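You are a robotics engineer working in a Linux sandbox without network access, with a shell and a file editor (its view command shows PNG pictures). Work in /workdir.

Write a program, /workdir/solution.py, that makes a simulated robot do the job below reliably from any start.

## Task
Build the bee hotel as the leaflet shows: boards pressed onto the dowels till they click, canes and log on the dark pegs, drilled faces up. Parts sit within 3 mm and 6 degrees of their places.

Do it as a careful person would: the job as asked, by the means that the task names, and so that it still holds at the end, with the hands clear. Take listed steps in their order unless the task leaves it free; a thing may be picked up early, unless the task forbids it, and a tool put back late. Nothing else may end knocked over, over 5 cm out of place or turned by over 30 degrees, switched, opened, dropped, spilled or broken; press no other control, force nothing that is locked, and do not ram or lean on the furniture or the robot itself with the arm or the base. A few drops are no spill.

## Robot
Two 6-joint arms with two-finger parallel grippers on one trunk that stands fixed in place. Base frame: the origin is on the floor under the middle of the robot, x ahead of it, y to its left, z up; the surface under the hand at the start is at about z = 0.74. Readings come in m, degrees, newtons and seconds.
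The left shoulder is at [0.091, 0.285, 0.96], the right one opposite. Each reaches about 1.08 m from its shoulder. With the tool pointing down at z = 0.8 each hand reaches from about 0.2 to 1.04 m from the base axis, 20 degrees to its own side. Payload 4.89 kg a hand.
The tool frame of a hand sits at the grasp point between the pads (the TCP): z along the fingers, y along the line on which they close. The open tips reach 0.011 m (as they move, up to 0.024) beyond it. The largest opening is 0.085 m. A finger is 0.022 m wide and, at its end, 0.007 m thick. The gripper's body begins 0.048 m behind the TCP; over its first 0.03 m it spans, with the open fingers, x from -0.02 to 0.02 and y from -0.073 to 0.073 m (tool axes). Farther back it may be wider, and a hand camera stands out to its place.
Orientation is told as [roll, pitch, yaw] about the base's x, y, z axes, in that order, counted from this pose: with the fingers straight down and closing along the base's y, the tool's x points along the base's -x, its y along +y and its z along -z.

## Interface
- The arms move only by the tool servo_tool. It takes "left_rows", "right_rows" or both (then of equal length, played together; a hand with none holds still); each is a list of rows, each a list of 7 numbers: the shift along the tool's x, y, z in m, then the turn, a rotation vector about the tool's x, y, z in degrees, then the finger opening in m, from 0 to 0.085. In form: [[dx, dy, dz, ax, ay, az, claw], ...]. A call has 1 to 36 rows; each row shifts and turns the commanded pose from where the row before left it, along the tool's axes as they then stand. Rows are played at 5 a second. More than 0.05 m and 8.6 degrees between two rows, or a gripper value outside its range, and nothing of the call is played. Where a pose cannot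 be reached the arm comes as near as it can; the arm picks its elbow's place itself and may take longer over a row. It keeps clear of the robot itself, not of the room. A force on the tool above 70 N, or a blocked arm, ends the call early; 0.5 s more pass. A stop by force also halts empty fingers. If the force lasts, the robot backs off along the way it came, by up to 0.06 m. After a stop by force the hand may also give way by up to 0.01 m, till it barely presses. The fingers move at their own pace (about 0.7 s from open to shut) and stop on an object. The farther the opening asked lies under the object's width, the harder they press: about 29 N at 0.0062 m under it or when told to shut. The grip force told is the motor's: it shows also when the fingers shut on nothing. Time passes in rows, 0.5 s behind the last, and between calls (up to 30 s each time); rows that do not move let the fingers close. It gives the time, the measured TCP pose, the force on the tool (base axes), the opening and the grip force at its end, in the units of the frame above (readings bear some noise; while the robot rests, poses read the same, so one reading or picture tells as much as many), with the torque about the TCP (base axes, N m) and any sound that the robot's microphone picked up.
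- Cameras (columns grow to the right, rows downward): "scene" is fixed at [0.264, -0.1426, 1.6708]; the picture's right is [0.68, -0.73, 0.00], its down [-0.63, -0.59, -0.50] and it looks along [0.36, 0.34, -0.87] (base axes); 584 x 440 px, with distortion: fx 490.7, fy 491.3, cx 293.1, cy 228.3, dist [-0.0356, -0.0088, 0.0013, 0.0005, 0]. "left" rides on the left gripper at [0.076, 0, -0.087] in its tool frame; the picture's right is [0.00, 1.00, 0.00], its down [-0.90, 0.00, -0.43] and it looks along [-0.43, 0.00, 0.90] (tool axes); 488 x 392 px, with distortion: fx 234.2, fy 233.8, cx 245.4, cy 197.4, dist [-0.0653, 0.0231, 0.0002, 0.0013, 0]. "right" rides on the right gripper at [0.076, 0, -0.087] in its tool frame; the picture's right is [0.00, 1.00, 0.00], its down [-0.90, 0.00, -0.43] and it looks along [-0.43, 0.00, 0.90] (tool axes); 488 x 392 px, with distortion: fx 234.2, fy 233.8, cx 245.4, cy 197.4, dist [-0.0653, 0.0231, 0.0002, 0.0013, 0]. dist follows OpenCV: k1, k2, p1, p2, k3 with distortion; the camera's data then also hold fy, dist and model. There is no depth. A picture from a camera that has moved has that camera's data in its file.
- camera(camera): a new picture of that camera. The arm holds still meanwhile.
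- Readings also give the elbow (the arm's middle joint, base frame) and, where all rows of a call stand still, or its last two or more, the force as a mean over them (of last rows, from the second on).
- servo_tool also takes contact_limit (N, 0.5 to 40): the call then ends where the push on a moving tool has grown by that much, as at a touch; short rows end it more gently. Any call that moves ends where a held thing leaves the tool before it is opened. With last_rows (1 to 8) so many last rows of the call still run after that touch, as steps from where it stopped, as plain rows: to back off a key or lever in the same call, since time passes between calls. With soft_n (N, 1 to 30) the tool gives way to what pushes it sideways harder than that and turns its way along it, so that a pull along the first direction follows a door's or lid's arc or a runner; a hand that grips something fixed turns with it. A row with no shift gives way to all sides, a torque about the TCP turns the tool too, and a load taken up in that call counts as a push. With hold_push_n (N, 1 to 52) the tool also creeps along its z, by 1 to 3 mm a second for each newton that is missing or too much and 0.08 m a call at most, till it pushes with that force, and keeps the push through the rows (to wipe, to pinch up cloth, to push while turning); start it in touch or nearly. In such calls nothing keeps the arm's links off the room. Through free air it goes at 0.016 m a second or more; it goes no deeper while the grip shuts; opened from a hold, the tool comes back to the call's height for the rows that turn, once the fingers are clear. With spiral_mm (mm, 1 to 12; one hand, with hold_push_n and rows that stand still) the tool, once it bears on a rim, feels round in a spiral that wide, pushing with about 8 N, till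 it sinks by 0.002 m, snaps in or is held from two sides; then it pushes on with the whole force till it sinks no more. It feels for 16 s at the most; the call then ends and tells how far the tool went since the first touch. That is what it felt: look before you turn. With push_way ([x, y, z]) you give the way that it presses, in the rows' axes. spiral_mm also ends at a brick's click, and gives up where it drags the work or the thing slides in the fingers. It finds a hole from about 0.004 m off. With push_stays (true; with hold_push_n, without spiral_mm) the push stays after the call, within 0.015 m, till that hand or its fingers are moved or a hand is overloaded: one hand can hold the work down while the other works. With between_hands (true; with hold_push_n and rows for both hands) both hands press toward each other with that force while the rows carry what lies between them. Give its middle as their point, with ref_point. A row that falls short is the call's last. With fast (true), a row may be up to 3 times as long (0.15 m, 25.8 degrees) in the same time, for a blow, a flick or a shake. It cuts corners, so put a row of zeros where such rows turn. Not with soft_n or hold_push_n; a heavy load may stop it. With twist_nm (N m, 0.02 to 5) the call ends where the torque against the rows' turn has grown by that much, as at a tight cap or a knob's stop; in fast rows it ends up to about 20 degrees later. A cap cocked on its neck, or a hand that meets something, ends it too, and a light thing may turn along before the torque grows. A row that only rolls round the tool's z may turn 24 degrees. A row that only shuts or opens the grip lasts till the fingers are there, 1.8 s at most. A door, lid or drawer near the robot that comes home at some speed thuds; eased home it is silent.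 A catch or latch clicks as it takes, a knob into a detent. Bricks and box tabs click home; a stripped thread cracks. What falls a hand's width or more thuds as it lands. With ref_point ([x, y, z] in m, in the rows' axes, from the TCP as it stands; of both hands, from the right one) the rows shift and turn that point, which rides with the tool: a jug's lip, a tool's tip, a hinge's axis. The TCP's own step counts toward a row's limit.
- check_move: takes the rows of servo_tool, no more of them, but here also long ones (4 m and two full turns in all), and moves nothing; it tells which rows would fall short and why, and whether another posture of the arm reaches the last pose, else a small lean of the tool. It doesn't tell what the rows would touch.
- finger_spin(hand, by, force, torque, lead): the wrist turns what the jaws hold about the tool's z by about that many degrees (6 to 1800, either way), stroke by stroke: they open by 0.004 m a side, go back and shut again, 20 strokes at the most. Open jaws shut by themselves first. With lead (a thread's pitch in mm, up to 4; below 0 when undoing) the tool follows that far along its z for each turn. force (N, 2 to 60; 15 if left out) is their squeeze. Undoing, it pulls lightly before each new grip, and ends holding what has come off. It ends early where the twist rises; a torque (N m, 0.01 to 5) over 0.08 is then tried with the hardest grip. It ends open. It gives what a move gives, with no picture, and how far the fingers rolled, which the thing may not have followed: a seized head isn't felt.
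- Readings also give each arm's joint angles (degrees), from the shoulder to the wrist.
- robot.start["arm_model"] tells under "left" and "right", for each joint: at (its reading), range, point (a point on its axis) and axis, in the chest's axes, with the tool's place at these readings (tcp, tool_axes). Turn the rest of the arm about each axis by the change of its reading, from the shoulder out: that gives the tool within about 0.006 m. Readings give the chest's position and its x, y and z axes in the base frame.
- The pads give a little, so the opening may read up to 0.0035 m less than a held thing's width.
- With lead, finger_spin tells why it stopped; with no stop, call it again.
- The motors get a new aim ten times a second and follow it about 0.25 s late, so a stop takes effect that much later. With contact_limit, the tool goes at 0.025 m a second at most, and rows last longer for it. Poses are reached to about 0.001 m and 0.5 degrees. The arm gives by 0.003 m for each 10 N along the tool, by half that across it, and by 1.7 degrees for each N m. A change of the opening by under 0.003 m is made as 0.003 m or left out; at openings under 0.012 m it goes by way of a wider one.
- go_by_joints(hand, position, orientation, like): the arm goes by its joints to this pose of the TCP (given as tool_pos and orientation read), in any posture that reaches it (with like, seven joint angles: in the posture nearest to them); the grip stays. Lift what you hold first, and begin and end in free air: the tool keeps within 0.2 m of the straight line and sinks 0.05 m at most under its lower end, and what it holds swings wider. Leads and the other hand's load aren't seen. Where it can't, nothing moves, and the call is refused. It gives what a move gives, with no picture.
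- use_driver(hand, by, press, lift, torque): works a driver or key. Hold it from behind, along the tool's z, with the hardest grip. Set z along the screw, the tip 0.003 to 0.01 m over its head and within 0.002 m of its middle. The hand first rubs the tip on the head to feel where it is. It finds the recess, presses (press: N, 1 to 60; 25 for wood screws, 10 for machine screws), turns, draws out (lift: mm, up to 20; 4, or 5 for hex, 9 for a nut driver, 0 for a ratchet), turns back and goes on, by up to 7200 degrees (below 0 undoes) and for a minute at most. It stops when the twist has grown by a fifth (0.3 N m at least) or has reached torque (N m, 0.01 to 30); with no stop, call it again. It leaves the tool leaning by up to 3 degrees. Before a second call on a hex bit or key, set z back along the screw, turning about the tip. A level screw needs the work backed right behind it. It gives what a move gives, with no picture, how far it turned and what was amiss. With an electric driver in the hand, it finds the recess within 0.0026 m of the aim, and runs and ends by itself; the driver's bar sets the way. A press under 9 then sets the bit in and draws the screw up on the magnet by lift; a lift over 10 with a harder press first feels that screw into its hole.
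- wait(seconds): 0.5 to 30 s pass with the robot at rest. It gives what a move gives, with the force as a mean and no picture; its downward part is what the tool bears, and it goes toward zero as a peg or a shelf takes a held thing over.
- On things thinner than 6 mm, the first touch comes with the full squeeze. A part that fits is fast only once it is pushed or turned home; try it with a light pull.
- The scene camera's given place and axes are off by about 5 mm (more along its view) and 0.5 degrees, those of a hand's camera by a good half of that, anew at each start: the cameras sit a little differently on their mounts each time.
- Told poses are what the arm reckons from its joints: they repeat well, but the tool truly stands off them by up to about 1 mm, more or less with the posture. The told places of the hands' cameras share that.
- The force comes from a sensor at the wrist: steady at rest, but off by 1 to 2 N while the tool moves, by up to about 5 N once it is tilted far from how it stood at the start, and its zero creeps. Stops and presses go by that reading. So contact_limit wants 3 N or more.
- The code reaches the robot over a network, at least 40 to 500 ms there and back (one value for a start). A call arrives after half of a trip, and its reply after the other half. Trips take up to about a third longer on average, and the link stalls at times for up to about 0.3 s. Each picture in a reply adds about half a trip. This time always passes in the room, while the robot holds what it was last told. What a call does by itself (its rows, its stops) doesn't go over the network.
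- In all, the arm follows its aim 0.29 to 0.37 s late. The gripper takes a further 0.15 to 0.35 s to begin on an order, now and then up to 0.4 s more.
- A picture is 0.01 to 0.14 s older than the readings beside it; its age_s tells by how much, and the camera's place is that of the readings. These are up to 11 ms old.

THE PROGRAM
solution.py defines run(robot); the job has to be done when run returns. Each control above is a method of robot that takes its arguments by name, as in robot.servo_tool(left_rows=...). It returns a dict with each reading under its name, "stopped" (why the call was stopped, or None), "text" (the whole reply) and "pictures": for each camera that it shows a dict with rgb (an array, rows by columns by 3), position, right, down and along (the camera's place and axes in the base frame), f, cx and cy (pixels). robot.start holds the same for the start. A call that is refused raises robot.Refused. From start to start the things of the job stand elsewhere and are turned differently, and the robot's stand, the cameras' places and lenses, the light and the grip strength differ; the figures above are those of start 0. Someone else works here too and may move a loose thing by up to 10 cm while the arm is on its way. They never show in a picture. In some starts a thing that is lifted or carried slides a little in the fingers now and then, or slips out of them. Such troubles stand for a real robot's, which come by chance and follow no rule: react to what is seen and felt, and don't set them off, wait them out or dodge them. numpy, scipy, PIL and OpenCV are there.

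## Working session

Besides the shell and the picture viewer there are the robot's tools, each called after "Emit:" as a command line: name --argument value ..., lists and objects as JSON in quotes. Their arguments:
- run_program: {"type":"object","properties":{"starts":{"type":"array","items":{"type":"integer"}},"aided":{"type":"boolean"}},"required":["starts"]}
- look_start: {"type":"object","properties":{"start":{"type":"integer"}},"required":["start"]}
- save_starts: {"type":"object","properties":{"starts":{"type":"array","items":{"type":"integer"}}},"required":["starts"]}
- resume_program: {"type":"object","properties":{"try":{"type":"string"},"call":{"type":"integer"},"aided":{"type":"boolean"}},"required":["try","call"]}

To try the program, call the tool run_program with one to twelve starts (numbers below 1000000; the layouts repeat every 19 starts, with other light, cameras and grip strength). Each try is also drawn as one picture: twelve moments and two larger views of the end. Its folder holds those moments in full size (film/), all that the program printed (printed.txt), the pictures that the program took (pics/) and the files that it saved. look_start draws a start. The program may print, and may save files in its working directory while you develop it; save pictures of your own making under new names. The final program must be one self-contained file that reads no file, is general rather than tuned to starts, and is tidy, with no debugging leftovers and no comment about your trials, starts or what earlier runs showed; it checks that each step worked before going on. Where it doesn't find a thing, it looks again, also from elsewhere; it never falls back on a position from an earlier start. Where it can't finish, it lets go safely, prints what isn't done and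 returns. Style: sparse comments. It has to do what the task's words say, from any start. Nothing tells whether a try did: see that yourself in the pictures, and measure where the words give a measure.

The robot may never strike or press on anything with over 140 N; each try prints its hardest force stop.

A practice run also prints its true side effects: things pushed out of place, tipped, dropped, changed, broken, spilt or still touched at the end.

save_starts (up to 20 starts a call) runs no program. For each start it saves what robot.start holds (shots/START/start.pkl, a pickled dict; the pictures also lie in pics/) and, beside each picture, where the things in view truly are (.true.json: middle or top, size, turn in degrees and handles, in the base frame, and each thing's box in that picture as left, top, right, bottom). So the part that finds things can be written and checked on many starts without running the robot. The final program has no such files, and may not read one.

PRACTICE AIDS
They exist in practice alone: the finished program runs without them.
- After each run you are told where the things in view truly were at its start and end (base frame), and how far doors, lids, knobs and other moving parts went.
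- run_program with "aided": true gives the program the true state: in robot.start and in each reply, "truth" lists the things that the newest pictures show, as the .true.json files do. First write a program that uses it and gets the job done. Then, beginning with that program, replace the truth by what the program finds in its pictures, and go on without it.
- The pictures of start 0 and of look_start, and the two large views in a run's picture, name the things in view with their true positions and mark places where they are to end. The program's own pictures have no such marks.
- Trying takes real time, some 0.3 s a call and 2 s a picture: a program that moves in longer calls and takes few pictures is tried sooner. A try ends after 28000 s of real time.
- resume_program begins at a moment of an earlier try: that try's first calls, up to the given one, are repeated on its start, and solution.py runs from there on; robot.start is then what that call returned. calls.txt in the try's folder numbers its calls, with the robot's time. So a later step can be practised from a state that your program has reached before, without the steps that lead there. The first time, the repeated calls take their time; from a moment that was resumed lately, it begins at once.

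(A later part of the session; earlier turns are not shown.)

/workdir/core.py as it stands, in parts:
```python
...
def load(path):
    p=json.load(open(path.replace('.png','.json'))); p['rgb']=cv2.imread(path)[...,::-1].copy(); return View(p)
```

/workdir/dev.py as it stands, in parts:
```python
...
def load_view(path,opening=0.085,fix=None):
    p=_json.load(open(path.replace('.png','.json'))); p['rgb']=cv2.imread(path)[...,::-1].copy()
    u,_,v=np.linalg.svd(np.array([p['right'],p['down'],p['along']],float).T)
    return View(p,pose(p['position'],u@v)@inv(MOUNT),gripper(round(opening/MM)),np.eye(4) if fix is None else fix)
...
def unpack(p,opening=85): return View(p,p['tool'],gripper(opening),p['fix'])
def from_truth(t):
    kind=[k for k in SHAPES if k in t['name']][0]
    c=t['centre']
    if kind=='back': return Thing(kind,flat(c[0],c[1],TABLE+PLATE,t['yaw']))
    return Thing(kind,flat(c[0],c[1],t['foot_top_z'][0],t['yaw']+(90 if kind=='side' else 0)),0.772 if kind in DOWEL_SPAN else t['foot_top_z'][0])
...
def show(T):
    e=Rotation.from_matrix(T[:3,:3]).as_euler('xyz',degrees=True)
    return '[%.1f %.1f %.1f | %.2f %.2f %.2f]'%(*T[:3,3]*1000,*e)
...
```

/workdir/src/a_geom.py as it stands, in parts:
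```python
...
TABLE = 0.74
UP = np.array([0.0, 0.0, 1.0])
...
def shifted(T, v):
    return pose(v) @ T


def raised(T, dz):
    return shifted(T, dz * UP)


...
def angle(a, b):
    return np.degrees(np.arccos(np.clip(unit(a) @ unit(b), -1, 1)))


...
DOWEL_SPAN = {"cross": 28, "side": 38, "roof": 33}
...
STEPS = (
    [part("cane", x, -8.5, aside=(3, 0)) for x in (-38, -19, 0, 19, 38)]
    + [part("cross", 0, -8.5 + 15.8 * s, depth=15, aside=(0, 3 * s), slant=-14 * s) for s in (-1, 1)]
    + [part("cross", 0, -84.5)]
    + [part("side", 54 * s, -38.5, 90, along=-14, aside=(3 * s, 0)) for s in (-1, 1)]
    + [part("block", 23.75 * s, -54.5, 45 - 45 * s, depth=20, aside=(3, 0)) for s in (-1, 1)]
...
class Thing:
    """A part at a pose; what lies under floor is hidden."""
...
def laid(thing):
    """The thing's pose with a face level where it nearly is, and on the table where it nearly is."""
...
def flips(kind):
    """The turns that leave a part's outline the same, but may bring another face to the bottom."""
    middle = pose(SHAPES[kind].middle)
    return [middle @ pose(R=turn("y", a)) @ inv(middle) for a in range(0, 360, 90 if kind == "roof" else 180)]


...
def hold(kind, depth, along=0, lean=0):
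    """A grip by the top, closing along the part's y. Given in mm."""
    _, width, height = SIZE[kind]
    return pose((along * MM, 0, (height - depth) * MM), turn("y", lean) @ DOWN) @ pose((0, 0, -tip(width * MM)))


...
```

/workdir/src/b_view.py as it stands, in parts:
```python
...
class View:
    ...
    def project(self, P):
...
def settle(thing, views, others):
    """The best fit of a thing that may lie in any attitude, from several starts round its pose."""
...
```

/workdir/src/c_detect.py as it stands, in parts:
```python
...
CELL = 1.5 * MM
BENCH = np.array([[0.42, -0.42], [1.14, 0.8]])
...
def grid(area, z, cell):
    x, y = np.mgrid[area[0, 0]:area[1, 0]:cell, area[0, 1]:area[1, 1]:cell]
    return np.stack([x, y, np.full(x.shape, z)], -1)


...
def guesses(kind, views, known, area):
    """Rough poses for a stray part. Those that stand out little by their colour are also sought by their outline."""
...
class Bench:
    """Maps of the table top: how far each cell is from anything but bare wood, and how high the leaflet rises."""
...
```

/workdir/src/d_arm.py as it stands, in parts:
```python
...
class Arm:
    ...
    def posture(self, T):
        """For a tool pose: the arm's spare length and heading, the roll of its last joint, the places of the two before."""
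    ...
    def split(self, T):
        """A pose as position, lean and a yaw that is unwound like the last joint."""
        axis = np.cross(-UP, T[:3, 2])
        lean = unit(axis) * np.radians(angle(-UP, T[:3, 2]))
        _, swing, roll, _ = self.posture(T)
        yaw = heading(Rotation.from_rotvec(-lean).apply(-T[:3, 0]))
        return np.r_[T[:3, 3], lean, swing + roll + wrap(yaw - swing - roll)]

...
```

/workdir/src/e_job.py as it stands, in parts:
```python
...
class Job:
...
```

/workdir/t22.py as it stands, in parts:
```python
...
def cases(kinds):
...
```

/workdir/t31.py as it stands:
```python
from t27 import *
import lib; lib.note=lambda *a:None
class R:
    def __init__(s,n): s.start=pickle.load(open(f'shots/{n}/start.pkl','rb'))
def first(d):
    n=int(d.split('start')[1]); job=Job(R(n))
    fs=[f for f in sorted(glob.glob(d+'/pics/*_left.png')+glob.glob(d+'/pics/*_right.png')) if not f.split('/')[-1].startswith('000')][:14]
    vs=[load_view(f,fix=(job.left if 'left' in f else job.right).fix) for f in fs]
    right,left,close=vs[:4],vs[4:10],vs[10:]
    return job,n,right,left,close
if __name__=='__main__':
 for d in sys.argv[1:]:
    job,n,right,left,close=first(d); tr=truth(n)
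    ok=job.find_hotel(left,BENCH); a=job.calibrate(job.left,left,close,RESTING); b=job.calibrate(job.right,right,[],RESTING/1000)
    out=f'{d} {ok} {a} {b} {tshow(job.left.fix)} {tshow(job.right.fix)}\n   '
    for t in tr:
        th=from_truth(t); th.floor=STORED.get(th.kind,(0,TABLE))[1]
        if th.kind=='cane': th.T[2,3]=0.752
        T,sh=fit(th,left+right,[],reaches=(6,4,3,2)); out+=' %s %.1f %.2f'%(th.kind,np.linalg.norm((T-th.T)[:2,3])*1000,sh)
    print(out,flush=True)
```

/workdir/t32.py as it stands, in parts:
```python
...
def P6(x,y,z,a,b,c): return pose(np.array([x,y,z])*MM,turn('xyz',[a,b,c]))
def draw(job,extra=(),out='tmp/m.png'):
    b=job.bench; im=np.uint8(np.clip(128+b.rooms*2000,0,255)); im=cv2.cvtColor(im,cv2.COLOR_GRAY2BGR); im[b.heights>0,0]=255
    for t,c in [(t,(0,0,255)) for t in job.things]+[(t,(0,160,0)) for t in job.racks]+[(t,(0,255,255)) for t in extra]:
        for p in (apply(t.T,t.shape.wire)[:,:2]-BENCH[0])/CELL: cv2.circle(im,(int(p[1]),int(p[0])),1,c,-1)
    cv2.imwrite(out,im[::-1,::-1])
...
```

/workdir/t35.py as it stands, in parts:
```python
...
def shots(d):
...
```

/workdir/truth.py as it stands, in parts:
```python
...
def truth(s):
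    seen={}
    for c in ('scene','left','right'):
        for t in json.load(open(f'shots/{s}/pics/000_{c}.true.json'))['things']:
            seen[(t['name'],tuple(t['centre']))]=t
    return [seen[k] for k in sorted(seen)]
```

```bash
cd /workdir; export OMP_NUM_THREADS=1 OPENBLAS_NUM_THREADS=1; cat > t40.py <<'E'
from t32 import *
for d in sorted(glob.glob('runs/0[12]*')):
    f=d+'/truth.jsonl'
    if not os.path.exists(f): continue
    last=None
    for l in open(f):
        t=json.loads(l); b=[u for u in t['truth'] if 'back' in u['name']]
        if not b: continue
        c=np.r_[b[0]['centre'][:2],b[0]['yaw']]
        if last is not None and np.linalg.norm(c[:2]-last[:2])>0.006: print(d,t['call'],t['clock'],last,c,np.linalg.norm(c[:2]-last[:2]))
        last=c
arm=Job(R(0)).left
def spare(H):
    out=[]
    for st in STEPS:
        T=H@st.place@hold(st.kind,st.depth,0); T=raised(T,0.12)
        out.append(arm.posture(T).spare)
    return min(out)
rng=np.random.default_rng(0)
for n in range(19):
    t=[u for u in truth(n) if 'back' in u['name']][0]; H=from_truth(t).T
    p=[]
    for k in range(100):
        a=rng.uniform(0,2*np.pi); r=rng.uniform(0.05,0.1); p.append(spare(shifted(H,(r*np.cos(a),r*np.sin(a),0)))<0.003)
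    print(n,show(H),'%.3f'%spare(H),np.mean(p))
E
sed -i '1a import os,json' t40.py; python3 t40.py; grep -h -i "moved\|someone" runs/02*/printed.txt | head
```

```text
runs/023_start12 24 None [   0.761    0.197 -117.   ] [   0.709    0.235 -114.   ] 0.0644049687524185
runs/023_start14 467 None [   0.807    0.191 -101.   ] [   0.777    0.19  -112.   ] 0.030016662039607296
runs/023_start14 483 None [   0.777    0.19  -112.   ] [   0.773    0.185 -112.   ] 0.006403124237432854
runs/029_start20 35 None [0.832 0.268 4.   ] [0.863 0.183 1.   ] 0.09047651629014021
runs/029_start26 38 None [0.626 0.206 0.   ] [0.702 0.22  2.   ] 0.07727871634544659
0 [677.0 279.0 752.0 | 0.00 0.00 -78.00] 0.185 0.0
1 [832.0 268.0 752.0 | 0.00 0.00 4.00] 0.046 0.33
2 [819.0 183.0 752.0 | 0.00 0.00 102.00] 0.027 0.31
3 [689.0 326.0 752.0 | 0.00 0.00 79.00] 0.171 0.0
4 [627.0 146.0 752.0 | 0.00 0.00 150.00] 0.202 0.0
5 [766.0 280.0 752.0 | 0.00 0.00 -88.00] 0.108 0.0
6 [614.0 197.0 752.0 | 0.00 0.00 -96.00] 0.221 0.0
7 [626.0 206.0 752.0 | 0.00 0.00 0.00] 0.219 0.0
8 [768.0 287.0 752.0 | 0.00 0.00 -99.00] 0.114 0.0
9 [812.0 305.0 752.0 | 0.00 0.00 112.00] 0.061 0.23
10 [677.0 209.0 752.0 | 0.00 0.00 106.00] 0.168 0.0
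11 [813.0 237.0 752.0 | 0.00 0.00 82.00] 0.037 0.37
12 [761.0 197.0 752.0 | 0.00 0.00 -117.00] 0.095 0.0
13 [667.0 104.0 752.0 | 0.00 0.00 -92.00] 0.137 0.0
14 [802.0 191.0 752.0 | 0.00 0.00 -101.00] 0.058 0.17
15 [825.0 219.0 752.0 | 0.00 0.00 -172.00] 0.038 0.34
16 [816.0 233.0 752.0 | 0.00 0.00 84.00] 0.034 0.43
17 [714.0 306.0 752.0 | 0.00 0.00 103.00] 0.150 0.0
18 [646.0 117.0 752.0 | 0.00 0.00 103.00] 0.165 0.0
```

```bash
cd /workdir; export OMP_NUM_THREADS=1 OPENBLAS_NUM_THREADS=1; cat t22.py; python3 summ.py 029; ls tmp | head -80
```

```text
from t20 import *

def cases(kinds):
    seen=set()
    for d in sorted(glob.glob('runs/026*')):
        for b in range(3):
            D=pickle.load(open(f'{d}/drop{b}.pkl','rb'))
            known=[Thing('back',D['hotel'])]+[Thing(*t) for t in D['loose']]
            for k,t in fallen(D):
                c=np.array(t['centre']); key=(d,k,tuple(np.round(c,2)))
                if key in seen or c[2]<0.7 or k not in kinds or any(np.linalg.norm(o.middle-c)<0.012 and o.kind==k for o in known): continue
                seen.add(key)
                vs=[unpack(p) for p in D['views']]
                vs=[v for v in vs if v.sees(c[None])[0]]
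                vs=sorted(vs,key=lambda v:np.linalg.norm(v.T[:3,3]-c))[:5]
                others=[np.array(u['centre']) for u in D['truth'] if k in u['name']]
                yield f'{d[14:]}.{b}',k,t,c,vs,known,others
if __name__=='__main__':
  for name,k,t,c,vs,known,others in cases(sys.argv[1:]):
    t0=time.time()
    area=c[:2]+[0.03,-0.02]+np.array([[-0.17],[0.17]])
    out=[]
    for score,T in tumbled(k,vs,known,area,6):
        th=Thing(k,T); e0=np.linalg.norm(th.middle-c)
        th.T,share=fit(th,vs,known,TUMBLED,th.T@pose(th.shape.middle),(8,6,4,3,2))
        e=np.linalg.norm(th.middle-c); eo=min(np.linalg.norm(th.middle-o) for o in others)
        out.append((share,score,e0*1000,e*1000,angle(th.T[:3,2],UP),'T' if e<0.004 else 'o' if eo<0.004 else '-'))
    print(name,k,t['tilt'],len(vs),'%.1fs'%(time.time()-t0),' | '.join('%.2f %.3f %.0f>%.0f %.0f%s'%o for o in sorted(out,reverse=True)[:3]),flush=True)
029_start20 n=9 {'pick': (0.821, 6), 'load': (0.907, 5), 'hotel': (0.8, 8), 'seated': (0.862, 2)} 
    -1:find, -1:find, 9:!the left hand did not get where it should: None, 9:relay, 9:!the left hand did not get where it should: None, 9:relay, 9:!the left hand did not get where it should: None, 9:relay, 9:!the left hand did not get where it should: None, 9:relay, 9:!the left hand did not get where it should: None
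029_start23 n=16 {'pick': (0.515, 10), 'load': (0.752, 11), 'hotel': (0.699, 12), 'seated': (0.559, 11)} 
    -1:find, 2:!the cane left the left hand, 10:z-6, 11:relay, 12:relay
029_start24 n=16 {'pick': (0.815, 10), 'load': (0.716, 11), 'hotel': (0.737, 12), 'seated': (0.789, 11)} 
    -1:find, 1:!the cane left the left hand, 7:z-5, 11:z-4, 12:relay, 13:relay, 14:relay
029_start25 n=16 {'pick': (0.846, 10), 'load': (0.731, 7), 'hotel': (0.732, 12), 'seated': (0.725, 11)} 
    -1:find, 13:relay, 14:relay
029_start26 n=5 {'pick': (0.91, 3), 'load': (0.853, 2), 'hotel': (0.841, 1), 'seated': (0.911, 2)} 
    -1:find, -1:find, 5:!the cross left the left hand, 5:relay, 5:relay, 5:!the cross cannot be put down as it is held, 5:find, 5:!the cross cannot be put down as it is held, 5:find, 5:!the cross cannot be put down as it is held, 5:find, 5:!the cross cannot be put down as it is held
029_start27 n=16 {'pick': (0.742, 10), 'load': (0.747, 13), 'hotel': (0.734, 12), 'seated': (0.705, 11)} 
    -1:find, 4:relay, 13:relay, 14:relay, 15:z-7, 16:z-7
029_start28 n=10 {'pick': (0.127, 10), 'load': (0.591, 7), 'hotel': (0.719, 6), 'seated': (0.791, 8)} 
    -1:find, 0:SLID, 0:SLID, 0:sp19>2, 3:relay, 3:!the left hand met something on its way down, 3:relay, 4:relay, 4:THUD, 4:!the cane left the right hand, 4:find, 10:!the block is not where it was, 10:!the block is not where it was, 10:!the block is not where it was
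029_start29 n=16 {'pick': (0.756, 10), 'load': (0.782, 13), 'hotel': (0.783, 8), 'seated': (0.742, 11)} 
    -1:find, 11:relay, 13:relay, 14:relay
029_start30 n=16 {'pick': (0.673, 11), 'load': (0.693, 10), 'hotel': (0.718, 12), 'seated': (0.728, 10)} 
    -1:find, 0:relay, 1:relay, 2:relay, 3:relay, 4:relay, 8:relay, 9:relay, 11:!the left hand did not get hold of the block, 13:relay, 14:relay
029_start32 n=7 {'pick': (0.914, 2), 'load': (0.853, 5), 'hotel': (0.851, 2), 'seated': (0.861, 5)} 
    -1:find, 1:relay, 2:relay, 3:relay, 4:relay, 6:!the cross left the left hand, 6:find, 7:!no cross is to be had, 7:!no cross is to be had, 7:!no cross is to be had, 7:!no cross is to be had
029_start33 n=16 {'pick': (0.277, 10), 'load': (0.607, 4), 'hotel': (0.704, 15), 'seated': (0.604, 10)} 
    -1:find, 0:relay, 1:relay, 2:relay, 3:relay, 4:relay, 10:!the block is not where it was, 13:relay, 14:relay
029_start36 n=10 {'pick': (0.5, 10), 'load': (0.552, 1), 'hotel': (0.75, 8), 'seated': (0.542, 10)} 
    -1:find, 0:relay, 1:relay, 2:relay, 3:relay, 4:relay, 7:SLID, 7:z-4, 8:relay, 9:relay, 9:z-5, 10:!the block is not in its place, 10:!the left hand met something on its way down, 10:relay, 10:z-6, 10:!the left hand met something on its way down, 10:relay, 10:z-6, 10:!the left hand met something on its way down, 10:relay, 10:!the left hand met something on its way down
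a.png
a.txt
b.txt
m.png
m0.png
m1.png
m2.png
mt.py
res.py
rest.pkl
```

```bash
cd /workdir; export OMP_NUM_THREADS=1 OPENBLAS_NUM_THREADS=1; timeout 570 python3 t26.py roof side cross 2>&1 | tail -50
```

```text
cane 241 0.3
log 254 0.4
block 250 0.3
cross 899 1.2
side 881 1.0
roof 412 0.5
front 0.48549999999999993 0.8195000000000001
10.0 cross 115 z0.760 0s right cost 16.2 lean 25 w70 -> tilt 90 lean 0 at [0.55 0.34 0.75] 1s
10.0 cross 0 z0.801 1s left cost 2.4 lean 6 w12 -> tilt 0 lean 0 at [0.81 0.3  0.77] 0s
10.1 side 0 z0.775 0s left cost 0.4 lean 0 w12 -> tilt 0 lean 0 at [0.63 0.11 0.77] 0s
10.2 roof 0 z0.816 0s left cost 0.6 lean 0 w12 -> tilt 0 lean 0 at [0.6  0.38 0.79] 0s
front 0.583 0.8195000000000001
11.0 cross 90 z0.746 1s left cost 15.1 lean 15 w70 -> tilt 90 lean 15 at [0.82 0.08 0.75] 0s
11.1 roof 108 z0.761 0s NO GRASP
11.2 cross not found
front 0.4315 0.6725000000000001
13.0 roof 90 z0.746 0s NO GRASP
13.1 cross 90 z0.772 1s left cost 13.9 lean 45 w70 -> tilt 90 lean 45 at [0.58 0.38 0.79] 0s
13.2 cross 62 z0.786 0s right cost 7.2 lean 46 w12 -> tilt 0 lean 45 at [0.52 0.14 0.78] 0s
13.2 side not found
front 0.5349999999999999 0.7265000000000001
18.0 cross 63 z0.782 0s NO GRASP
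18.2 roof 90 z0.746 0s NO GRASP
front 0.5335 0.7745000000000002
2.0 roof 139 z0.808 0s right cost 15.1 lean 49 w12 -> tilt 90 lean 60 at [0.68 0.26 0.79] 0s
2.0 side 89 z0.760 0s NO GRASP
2.1 cross not found
2.1 roof 138 z0.807 0s NO GRASP
2.1 side 90 z0.760 0s NO GRASP
front 0.484 0.8195000000000001
3.0 roof 103 z0.771 0s NO GRASP
3.0 side 0 z0.801 0s left cost 2.5 lean 0 w12 -> tilt 0 lean 0 at [0.63 0.21 0.78] 0s
3.1 cross 97 z0.761 1s left cost 12.3 lean 19 w70 -> tilt 90 lean 60 at [0.58 0.24 0.79] 0s
3.1 roof 86 z0.764 0s NO GRASP
3.1 side 121 z0.763 0s left cost 17.6 lean 34 w70 -> tilt 90 lean 15 at [0.62 0.18 0.75] 0s
3.2 cross not found
front 0.48549999999999993 0.8195000000000001
7.0 side 122 z0.764 0s NO GRASP
7.2 cross 90 z0.772 1s left cost 12.0 lean 45 w70 -> tilt 90 lean 45 at [0.74 0.3  0.79] 0s
7.2 roof 90 z0.760 0s NO GRASP
front 0.5335 0.8195000000000001
9.0 cross 0 z0.801 0s left cost 2.7 lean 0 w12 -> tilt 0 lean 0 at [0.69 0.36 0.78] 0s
9.0 side 63 z0.782 0s NO GRASP
9.2 roof 65 z0.800 0s left cost 7.5 lean 40 w12 -> tilt 0 lean 60 at [0.84 0.48 0.79] 0s
```

```bash
cd /workdir; export OMP_NUM_THREADS=1 OPENBLAS_NUM_THREADS=1; cat > t41.py <<'E'
from t22 import *
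import t32
class R:
    def __init__(s,n): s.start=pickle.load(open(f'shots/{n}/start.pkl','rb'))
benches={}; out=[]
for name,k,t,c,vs,known,others in cases(['roof','side','cross']):
    n=int(name.split('.')[0])
    if n not in benches:
        D=pickle.load(open(f'runs/026_start{n}/drop0.pkl','rb')); b=Bench([unpack(p) for p in D['views'][:10]]); benches[n]=(b.rooms,b.heights,b.front,b.end)
    racks=[]
    for u in truth(n):
        if 'cane' in u['name'] or any(b in u['name'] for b in DOWEL_SPAN):
            th=from_truth(u); racks.append(('stand' if th.kind=='cane' else 'rack',th.T))
    area=c[:2]+np.array([[-0.06],[0.06]])
    fits=[settle(Thing(k,T),vs,known) for T in guesses(k,vs,known,area)]
    fits=[f for f in fits if np.linalg.norm(Thing(k,f[0]).middle-c)<0.007]
    if not fits: print(name,k,'not found',t['tilt'],c); continue
    T,share=max(fits,key=lambda f:f[1])
    T=min((T@F for F in flips(k)),key=lambda T:abs(angle(T[:3,2],UP)-t['tilt']))
    th=Thing(k,T); th.T=laid(th)
    out.append((name,k,th.T,[(o.kind,o.T) for o in known],racks,benches[n]))
pickle.dump(out,open('tmp/boards.pkl','wb'))
E
python3 t41.py; cat > t42.py <<'E'
from t32 import *
def board_cases():
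    for name,k,T,known,racks,bench in pickle.load(open('tmp/boards.pkl','rb')):
        job=Job(R(int(name.split('.')[0]))); b=job.bench=Bench.__new__(Bench); b.rooms,b.heights,b.front,b.end=bench; b.cells=grid(BENCH,TABLE,CELL)
        job.hotel=Thing(*known[0]); job.loose=[Thing(*t) for t in known[1:]]; job.racks=[Thing(*t) for t in racks]
        yield name,job,Thing(k,T)
if __name__=='__main__':
    ims=[]
    for name,job,th in board_cases():
        if th.upright: continue
        draw(job,[th]); im=cv2.imread('tmp/m.png')[60:,100:700]; cv2.putText(im,'%s %s slope %.0f'%(name,th.kind,90-abs(90-angle(th.T[:3,1],UP))),(10,30),0,1,(0,0,255),2); ims.append(cv2.resize(im,None,fx=.62,fy=.62,interpolation=cv2.INTER_AREA))
    while len(ims)%5: ims.append(ims[0]*0)
    cv2.imwrite('tmp/m.png',np.vstack([np.hstack(ims[i:i+5]) for i in range(0,len(ims),5)]))
E
python3 t42.py
```

```text
11.2 cross not found 0 [0.736 0.319 0.775]
13.2 side not found 0 [ 0.65  -0.116  0.801]
2.1 cross not found 5 [0.832 0.359 0.783]
3.2 cross not found 0 [0.79  0.473 0.801]
```

View /workdir/tmp/m.png

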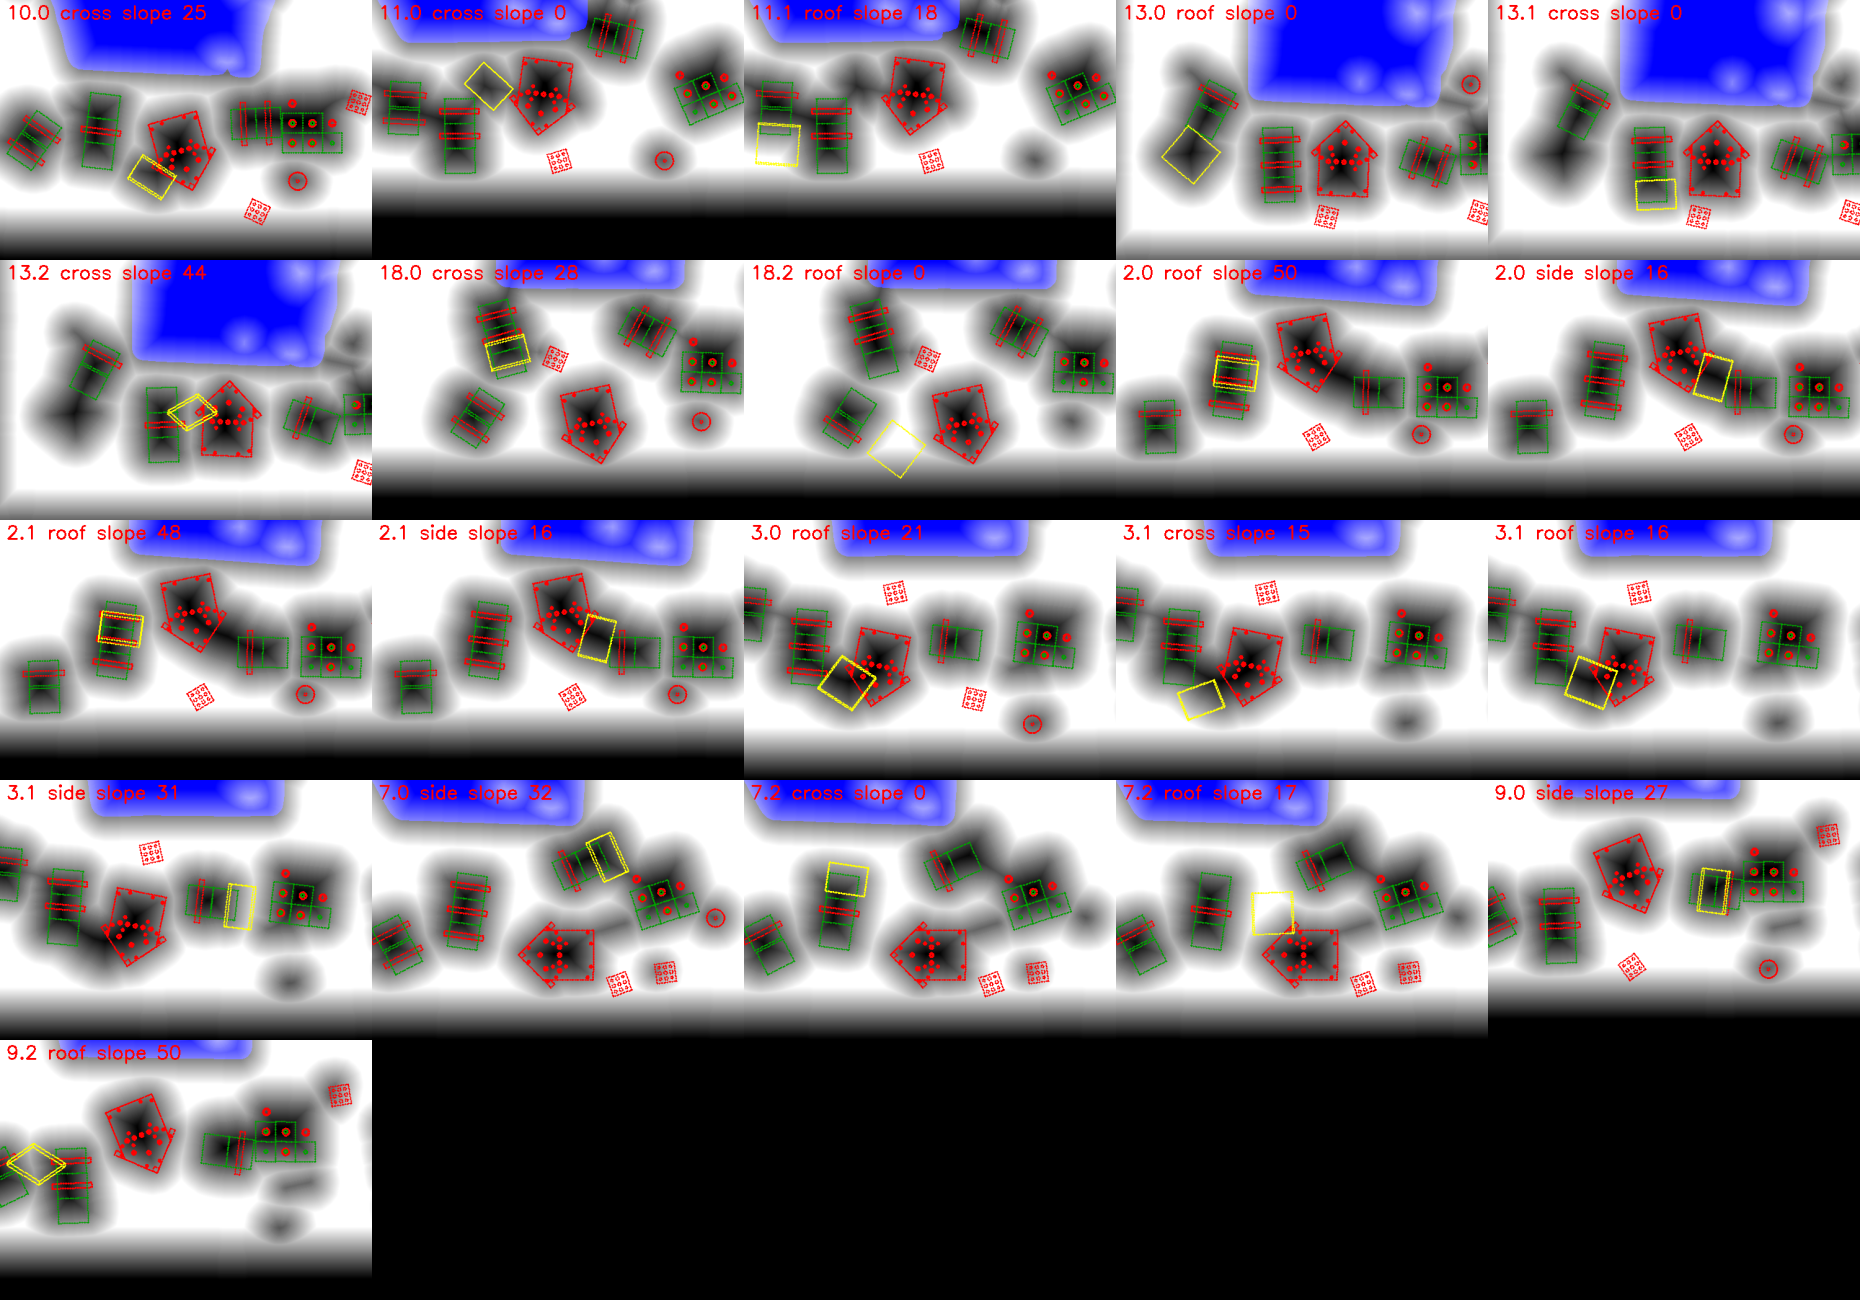

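```bash
cd /workdir; export OMP_NUM_THREADS=1 OPENBLAS_NUM_THREADS=1; grep -n "checkpoint 6 " -A45 runs/029_start32/log.txt | cut -c1-330; cat > t43.py <<'E'
from t35 import *
d='runs/029_start32'
s=shots(d)
k=[i for i,(f,c,t) in enumerate(s) if c>int(sys.argv[1])]
for i in k[:40]:
    f,c,t=s[i]; print(f[-13:],c,[(u['centre'],u['tilt']) for u in t if 'cross' in u['name'] and u['tilt']>5])
E
grep "checkpoint 6 " runs/029_start32/log.txt
```

```text
169:checkpoint 6 call 299 cross cpu 84
170-pick left cross [651.7 256.6 749.2 | -0.00 0.00 92.12] 1.0 [-0.17 -0.25 0.35 | -0.01 0.00 -0.14]
171-grasp left cross [651.8 256.6 827.8 | -0.01 0.00 -87.88] 12 0.708
172-gripped 11.9 [-0.9  1.3  0.2]
173-      > 638.5 left ['stopped in row 8 (left hand): the held thing left the tool; the commanded pose is now the measured one']
174-TROUBLE the cross left the left hand
175-stock cane [702.9 -256.0 751.7 | -0.02 -0.01 4.00] 0.857
176-stock cross [711.6 259.5 748.5 | -0.00 -0.02 92.25] 0.943
177-stock side [669.1 -75.5 749.2 | 0.03 0.00 160.97] 0.983
178-stock side [649.8 -132.6 748.6 | 0.02 -0.03 160.79] 0.987
179-stock block [525.4 145.1 741.0 | -0.00 0.01 76.88] 0.873
180-stock log [847.0 -202.9 740.4 | -0.01 -0.01 0.00] 0.979
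181-guesses cross [('[609.3 -247.6 779.6 | 3.19 11.43 155.54]', 0.4), ('[567.1 -215.5 807.2 | -112.54 -48.42 -99.64]', 0.45), ('[614.6 -158.4 814.8 | -16.36 -44.33 106.99]', 0.5)]
182-examine cross [622.6 -163.0 802.8 | -22.48 -46.26 107.45] 0.47 [ 0.01 -1.14] tilt 50.3 
183-guesses cross [('[623.0 -226.0 775.5 | -7.08 36.93 -79.92]', 0.45), ('[639.7 -237.0 834.8 | -175.92 -46.38 110.51]', 0.47), ('[604.0 -284.8 799.9 | -130.17 39.57 -19.95]', 0.41)]
184-examine cross [629.0 -203.5 778.7 | 1.96 38.56 -68.13] 0.408 [-1.39  0.01] tilt 38.598 
185-guesses cross [('[767.0 -67.4 730.1 | 8.87 4.87 -147.04]', 0.38), ('[581.1 110.0 743.0 | 58.09 -2.73 88.51]', 0.67), ('[580.8 116.0 742.7 | 68.29 -7.17 87.17]', 0.64)]
186-examine cross [582.9 114.2 745.2 | 55.53 -0.32 88.08] 0.441 [ 0.01 -0.01] tilt 55.533 true [-6.9 -0.3 39.3] tilt 0
187-find_hotel [0.86, 0.28, 0.29, 0.29, 0.29, 0.86]
188-stock cane [703.7 -301.9 752.3 | -0.03 0.05 4.00] 0.898
189-stock cane [702.3 -253.9 752.2 | -0.03 0.02 4.00] 0.932
190-stock cross [711.8 259.2 749.2 | 0.01 -0.01 92.24] 0.956
191-stock side [669.1 -75.4 748.7 | 0.00 -0.00 160.93] 0.918
192-stock side [649.4 -131.9 748.9 | 0.02 -0.01 160.88] 0.907
193-stock block [525.4 145.4 740.7 | -0.01 0.02 76.63] 0.904
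194-stock block [537.2 -225.5 740.1 | 0.01 -0.00 72.29] 0.86
195-stock log [846.9 -202.7 740.3 | -0.01 -0.04 0.00] 0.971
196-stock roof [755.2 437.1 748.8 | 0.02 0.02 62.81] 0.961
197-stock roof [814.5 407.5 748.3 | -0.01 0.04 62.70] 0.974
198-guesses cross []
199-pick left cross [711.6 258.9 749.0 | -0.01 -0.00 92.15] 1.0 [-0.31 0.15 0.21 | -0.00 -0.00 -0.09]
200-grasp left cross [711.6 258.9 827.8 | 0.00 0.00 -87.85] 12 0.712
201-gripped 11.9 [0.  0.  0.1]
202-load anew [-0.44 -0.75 0.66 | -0.62 0.51 -0.21] 0.903 0.895 true [-0.9 -0.9 -0.3] tilt 1
203-load  [-0.04 0.16 0.14 | 0.11 -0.00 0.09] 0.931 0.931 true [ 0.  -0.  -1.4] tilt 0
204-hotel [668.5 103.8 753.0 | 0.13 0.08 -92.22] 0.929
205-load  [-0.05 0.35 0.24 | 0.30 -0.08 0.16] 0.959 0.973 true [-0.4 -0.5 -1.3] tilt 0
206-hotel [668.3 103.7 752.8 | 0.14 0.10 -92.22] 0.872
207-aligned [0.08 0.34 -0.54 | -0.12 -0.18 0.10] free 0.032
208-      > 891.0 left ['stopped in row 4 (left hand): the force on the tool changed by as much as was asked; the commanded pose now li']
209-felt 1 10.858 [ 1.3 -0.5  0.5]
210-hotel [667.4 103.7 753.1 | 0.12 0.07 -92.17] 0.918
211-      > 918.8 left ['stopped in row 11 (left hand): the force on the tool changed by as much as was asked; the commanded pose now l']
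212-press touch 1.917
213-      > 921.0 left ['heard: snap']
214-pressed 28 0.617 1
checkpoint 6 call 299 cross cpu 84
```

```bash
cd /workdir; export OMP_NUM_THREADS=1 OPENBLAS_NUM_THREADS=1; timeout 570 python3 t26.py cane block log 2>&1 | grep -v ^front | tail -60
```

```text
cane 241 0.3
log 254 0.3
block 250 0.2
cross 899 0.8
side 881 0.8
roof 412 0.4
10.1 cane 90 z0.748 0s left cost 5.5 lean 30 w18 -> tilt 0 lean 60 at [0.66 0.09 0.78] 0s
11.0 block 90 z0.763 0s left cost 7.4 lean 0 w47 -> tilt 90 lean 0 at [0.82 0.08 0.76] 0s
11.0 cane 0 z0.782 0s left cost 0.2 lean 0 w18 -> tilt 0 lean 0 at [0.74 0.14 0.78] 0s
11.1 log 90 z0.762 0s right cost 4.5 lean 30 w44 -> tilt 0 lean 60 at [0.74 0.08 0.78] 0s
11.2 cane 90 z0.748 0s left cost 5.1 lean 30 w18 -> tilt 0 lean 60 at [0.78 0.09 0.78] 0s
11.2 cane not found
13.0 cane 90 z0.760 0s right cost 6.1 lean 30 w18 -> tilt 0 lean 60 at [ 0.74 -0.01  0.78] 0s
13.1 log not found
13.1 cane not found
13.1 cane 90 z0.760 1s right cost 6.3 lean 30 w18 -> tilt 0 lean 60 at [ 0.74 -0.01  0.78] 0s
13.2 block 90 z0.763 0s right cost 4.0 lean 30 w47 -> tilt 0 lean 60 at [ 0.57 -0.01  0.78] 0s
13.2 cane not found
18.0 cane 0 z0.782 0s left cost 0.2 lean 0 w18 -> tilt 0 lean 0 at [0.7  0.02 0.78] 0s
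18.1 cane 90 z0.748 0s left cost 5.9 lean 45 w18 -> tilt 0 lean 45 at [0.7  0.02 0.78] 0s
18.2 log 90 z0.762 0s right cost 4.3 lean 30 w44 -> tilt 0 lean 60 at [ 0.64 -0.03  0.78] 0s
2.1 cane 105 z0.761 1s left cost 6.6 lean 20 w18 -> tilt 0 lean 60 at [0.69 0.2  0.78] 0s
2.2 log 90 z0.762 1s left cost 10.2 lean 15 w44 -> tilt 90 lean 0 at [0.7  0.26 0.76] 0s
3.0 cane 90 z0.748 2s right cost 11.4 lean 15 w18 -> tilt 90 lean 0 at [0.62 0.2  0.75] 0s
3.1 block not found
3.1 log 90 z0.762 1s left cost 5.7 lean 30 w44 -> tilt 0 lean 60 at [0.6  0.24 0.78] 0s
3.2 cane 90 z0.748 1s left cost 8.2 lean 0 w18 -> tilt 90 lean 0 at [0.6  0.21 0.75] 0s
3.2 cane not found
7.0 cane 90 z0.748 1s left cost 5.5 lean 30 w18 -> tilt 0 lean 60 at [0.74 0.14 0.78] 0s
7.1 log 90 z0.762 0s right cost 4.2 lean 30 w44 -> tilt 0 lean 60 at [ 0.66 -0.04  0.78] 0s
7.2 cane not found
9.0 cane 90 z0.748 1s right cost 5.5 lean 45 w18 -> tilt 0 lean 45 at [0.69 0.15 0.78] 0s
9.1 log 90 z0.762 0s left cost 5.1 lean 30 w44 -> tilt 0 lean 60 at [0.69 0.15 0.78] 0s
9.2 cane 0 z0.782 0s left cost 0.1 lean 0 w18 -> tilt 0 lean 0 at [0.75 0.21 0.78] 0s
```

```bash
cd /workdir; export OMP_NUM_THREADS=1 OPENBLAS_NUM_THREADS=1; cat > t44.py <<'E'
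from t22 import *
ims=[]
for name,k,t,c,vs,known,others in cases(['cane','log','block']):
    if (name,k) not in [('11.2','cane'),('13.1','log'),('13.1','cane'),('13.2','cane'),('3.1','block'),('3.2','cane'),('7.2','cane')]: continue
    area=c[:2]+np.array([[-0.06],[0.06]])
    fits=[settle(Thing(k,T),vs,known) for T in guesses(k,vs,known,area)]
    ok=[f for f in fits if np.linalg.norm(Thing(k,f[0]).middle-c)<0.007]
    print(name,k,t['tilt'],c,len(vs),[(round(f[1],2),round(np.linalg.norm(Thing(k,f[0]).middle-c)*1000)) for f in fits])
    if ok: continue
    row=[]
    for v in (vs*3)[:3]:
        u=v.project(c[None])[0].astype(int); im=cv2.copyMakeBorder(v.rgb.astype(np.uint8)[...,::-1],70,70,70,70,0)[u[1]:u[1]+140,u[0]:u[0]+140]
        im=cv2.resize(im,None,fx=2,fy=2,interpolation=cv2.INTER_CUBIC); cv2.putText(im,name+k,(5,20),0,.6,(0,0,255),2); cv2.circle(im,(140,140),3,(255,0,0)); row.append(im)
    ims.append(np.hstack(row))
if len(ims)%2: ims.append(ims[0]*0)
cv2.imwrite('tmp/m.png',np.vstack([np.hstack(ims[i:i+2]) for i in range(0,len(ims),2)]))
E
python3 t44.py; python3 t43.py 305 | head -30
```

```text
11.2 cane 90 [ 0.755 -0.037  0.748] 5 [(0.98, 1), (0.98, 1), (0.98, 1)]
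11.2 cane 0 [0.721 0.025 0.782] 5 [(0.98, 78), (0.98, 78), (0.95, 79)]
13.1 log 90 [ 0.852 -0.248  0.762] 5 [(0.48, 40), (0.5, 18), (0.5, 22)]
13.1 cane 0 [ 0.687 -0.032  0.782] 5 [(0.6, 20), (0.51, 36), (0.5, 43)]
13.1 cane 90 [ 0.714 -0.275  0.76 ] 5 [(0.7, 5), (0.67, 5), (0.73, 5)]
13.2 cane 90 [ 0.801 -0.17   0.748] 5 [(0.68, 11), (0.64, 11), (0.64, 10)]
3.1 block 0 [0.683 0.305 0.81 ] 5 []
3.2 cane 90 [0.665 0.237 0.748] 5 [(0.86, 0), (0.4, 50), (0.43, 46)]
3.2 cane 90 [ 0.682 -0.027  0.748] 5 [(0.88, 22), (0.89, 22), (0.89, 22)]
7.2 cane 90 [0.656 0.031 0.748] 5 [(0.94, 50), (0.94, 50), (0.93, 50)]
/355_left.png 313 [([0.76, -0.093, 0.746], 90)]
/359_left.png 316 [([0.76, -0.093, 0.746], 90)]
/362_left.png 319 [([0.76, -0.093, 0.746], 90)]
/365_left.png 322 [([0.76, -0.093, 0.746], 90)]
369_right.png 326 [([0.76, -0.093, 0.746], 90)]
372_right.png 329 [([0.76, -0.093, 0.746], 90)]
376_right.png 332 [([0.76, -0.093, 0.746], 90)]
379_right.png 335 [([0.76, -0.093, 0.746], 90)]
382_right.png 338 [([0.76, -0.093, 0.746], 90)]
385_right.png 341 [([0.76, -0.093, 0.746], 90)]
389_right.png 344 [([0.76, -0.093, 0.746], 90)]
392_right.png 347 [([0.76, -0.093, 0.746], 90)]
/396_left.png 351 [([0.76, -0.093, 0.746], 90)]
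/399_left.png 354 [([0.76, -0.093, 0.746], 90)]
/402_left.png 357 [([0.76, -0.093, 0.746], 90)]
/406_left.png 360 [([0.76, -0.093, 0.746], 90)]
410_right.png 364 [([0.76, -0.093, 0.746], 90)]
413_right.png 367 [([0.76, -0.093, 0.746], 90)]
416_right.png 370 [([0.76, -0.093, 0.746], 90)]
419_right.png 373 [([0.76, -0.093, 0.746], 90)]
/423_left.png 377 [([0.76, -0.093, 0.746], 90)]
/426_left.png 380 [([0.76, -0.093, 0.746], 90)]
/430_left.png 383 [([0.76, -0.093, 0.746], 90)]
/433_left.png 386 [([0.76, -0.093, 0.746], 90)]
/436_left.png 389 [([0.76, -0.093, 0.746], 90)]
/439_left.png 392 [([0.76, -0.093, 0.746], 90)]
/443_left.png 395 [([0.76, -0.093, 0.746], 90)]
/451_left.png 403 [([0.76, -0.093, 0.746], 90)]
/454_left.png 406 [([0.76, -0.093, 0.746], 90)]
/458_left.png 410 [([0.76, -0.093, 0.746], 90)]
```

View /workdir/tmp/m.png

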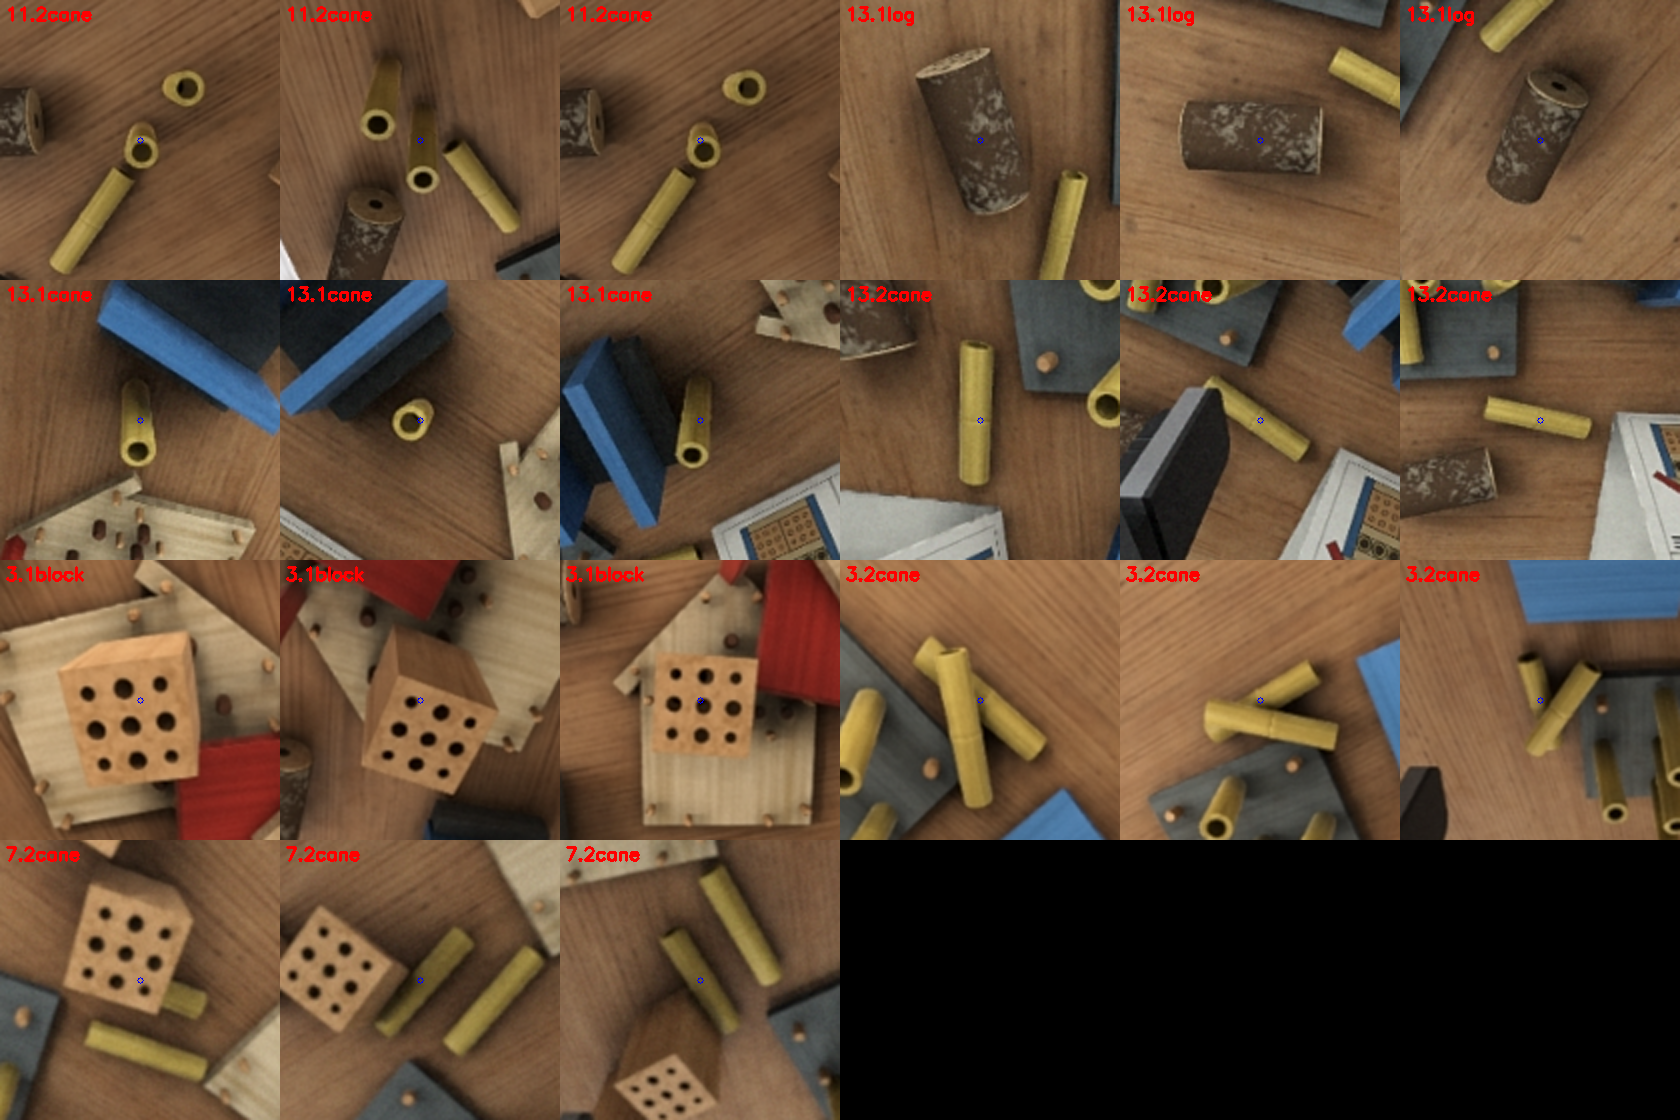

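```bash
cd /workdir; export OMP_NUM_THREADS=1 OPENBLAS_NUM_THREADS=1; cat > t45.py <<'E'
from t35 import *
d='runs/029_start32'
s=[x for x in shots(d) if 310<x[1]<396]
ims=[]
for f,c,t in s:
    v=load_view(f); u=v.project(np.array([[0.76,-0.093,0.752]]))[0].astype(int); im=v.rgb.astype(np.uint8)[...,::-1].copy(); cv2.circle(im,tuple(map(int,u)),4,(0,0,255)); cv2.putText(im,str(c),(5,25),0,1,(0,0,255),2); ims.append(cv2.resize(im,None,fx=.66,fy=.66,interpolation=cv2.INTER_AREA))
while len(ims)%6: ims.append(ims[0]*0)
cv2.imwrite('tmp/m.png',np.vstack([np.hstack(ims[i:i+6]) for i in range(0,len(ims),6)]))
E
python3 t45.py
```

```text
(no output)
```

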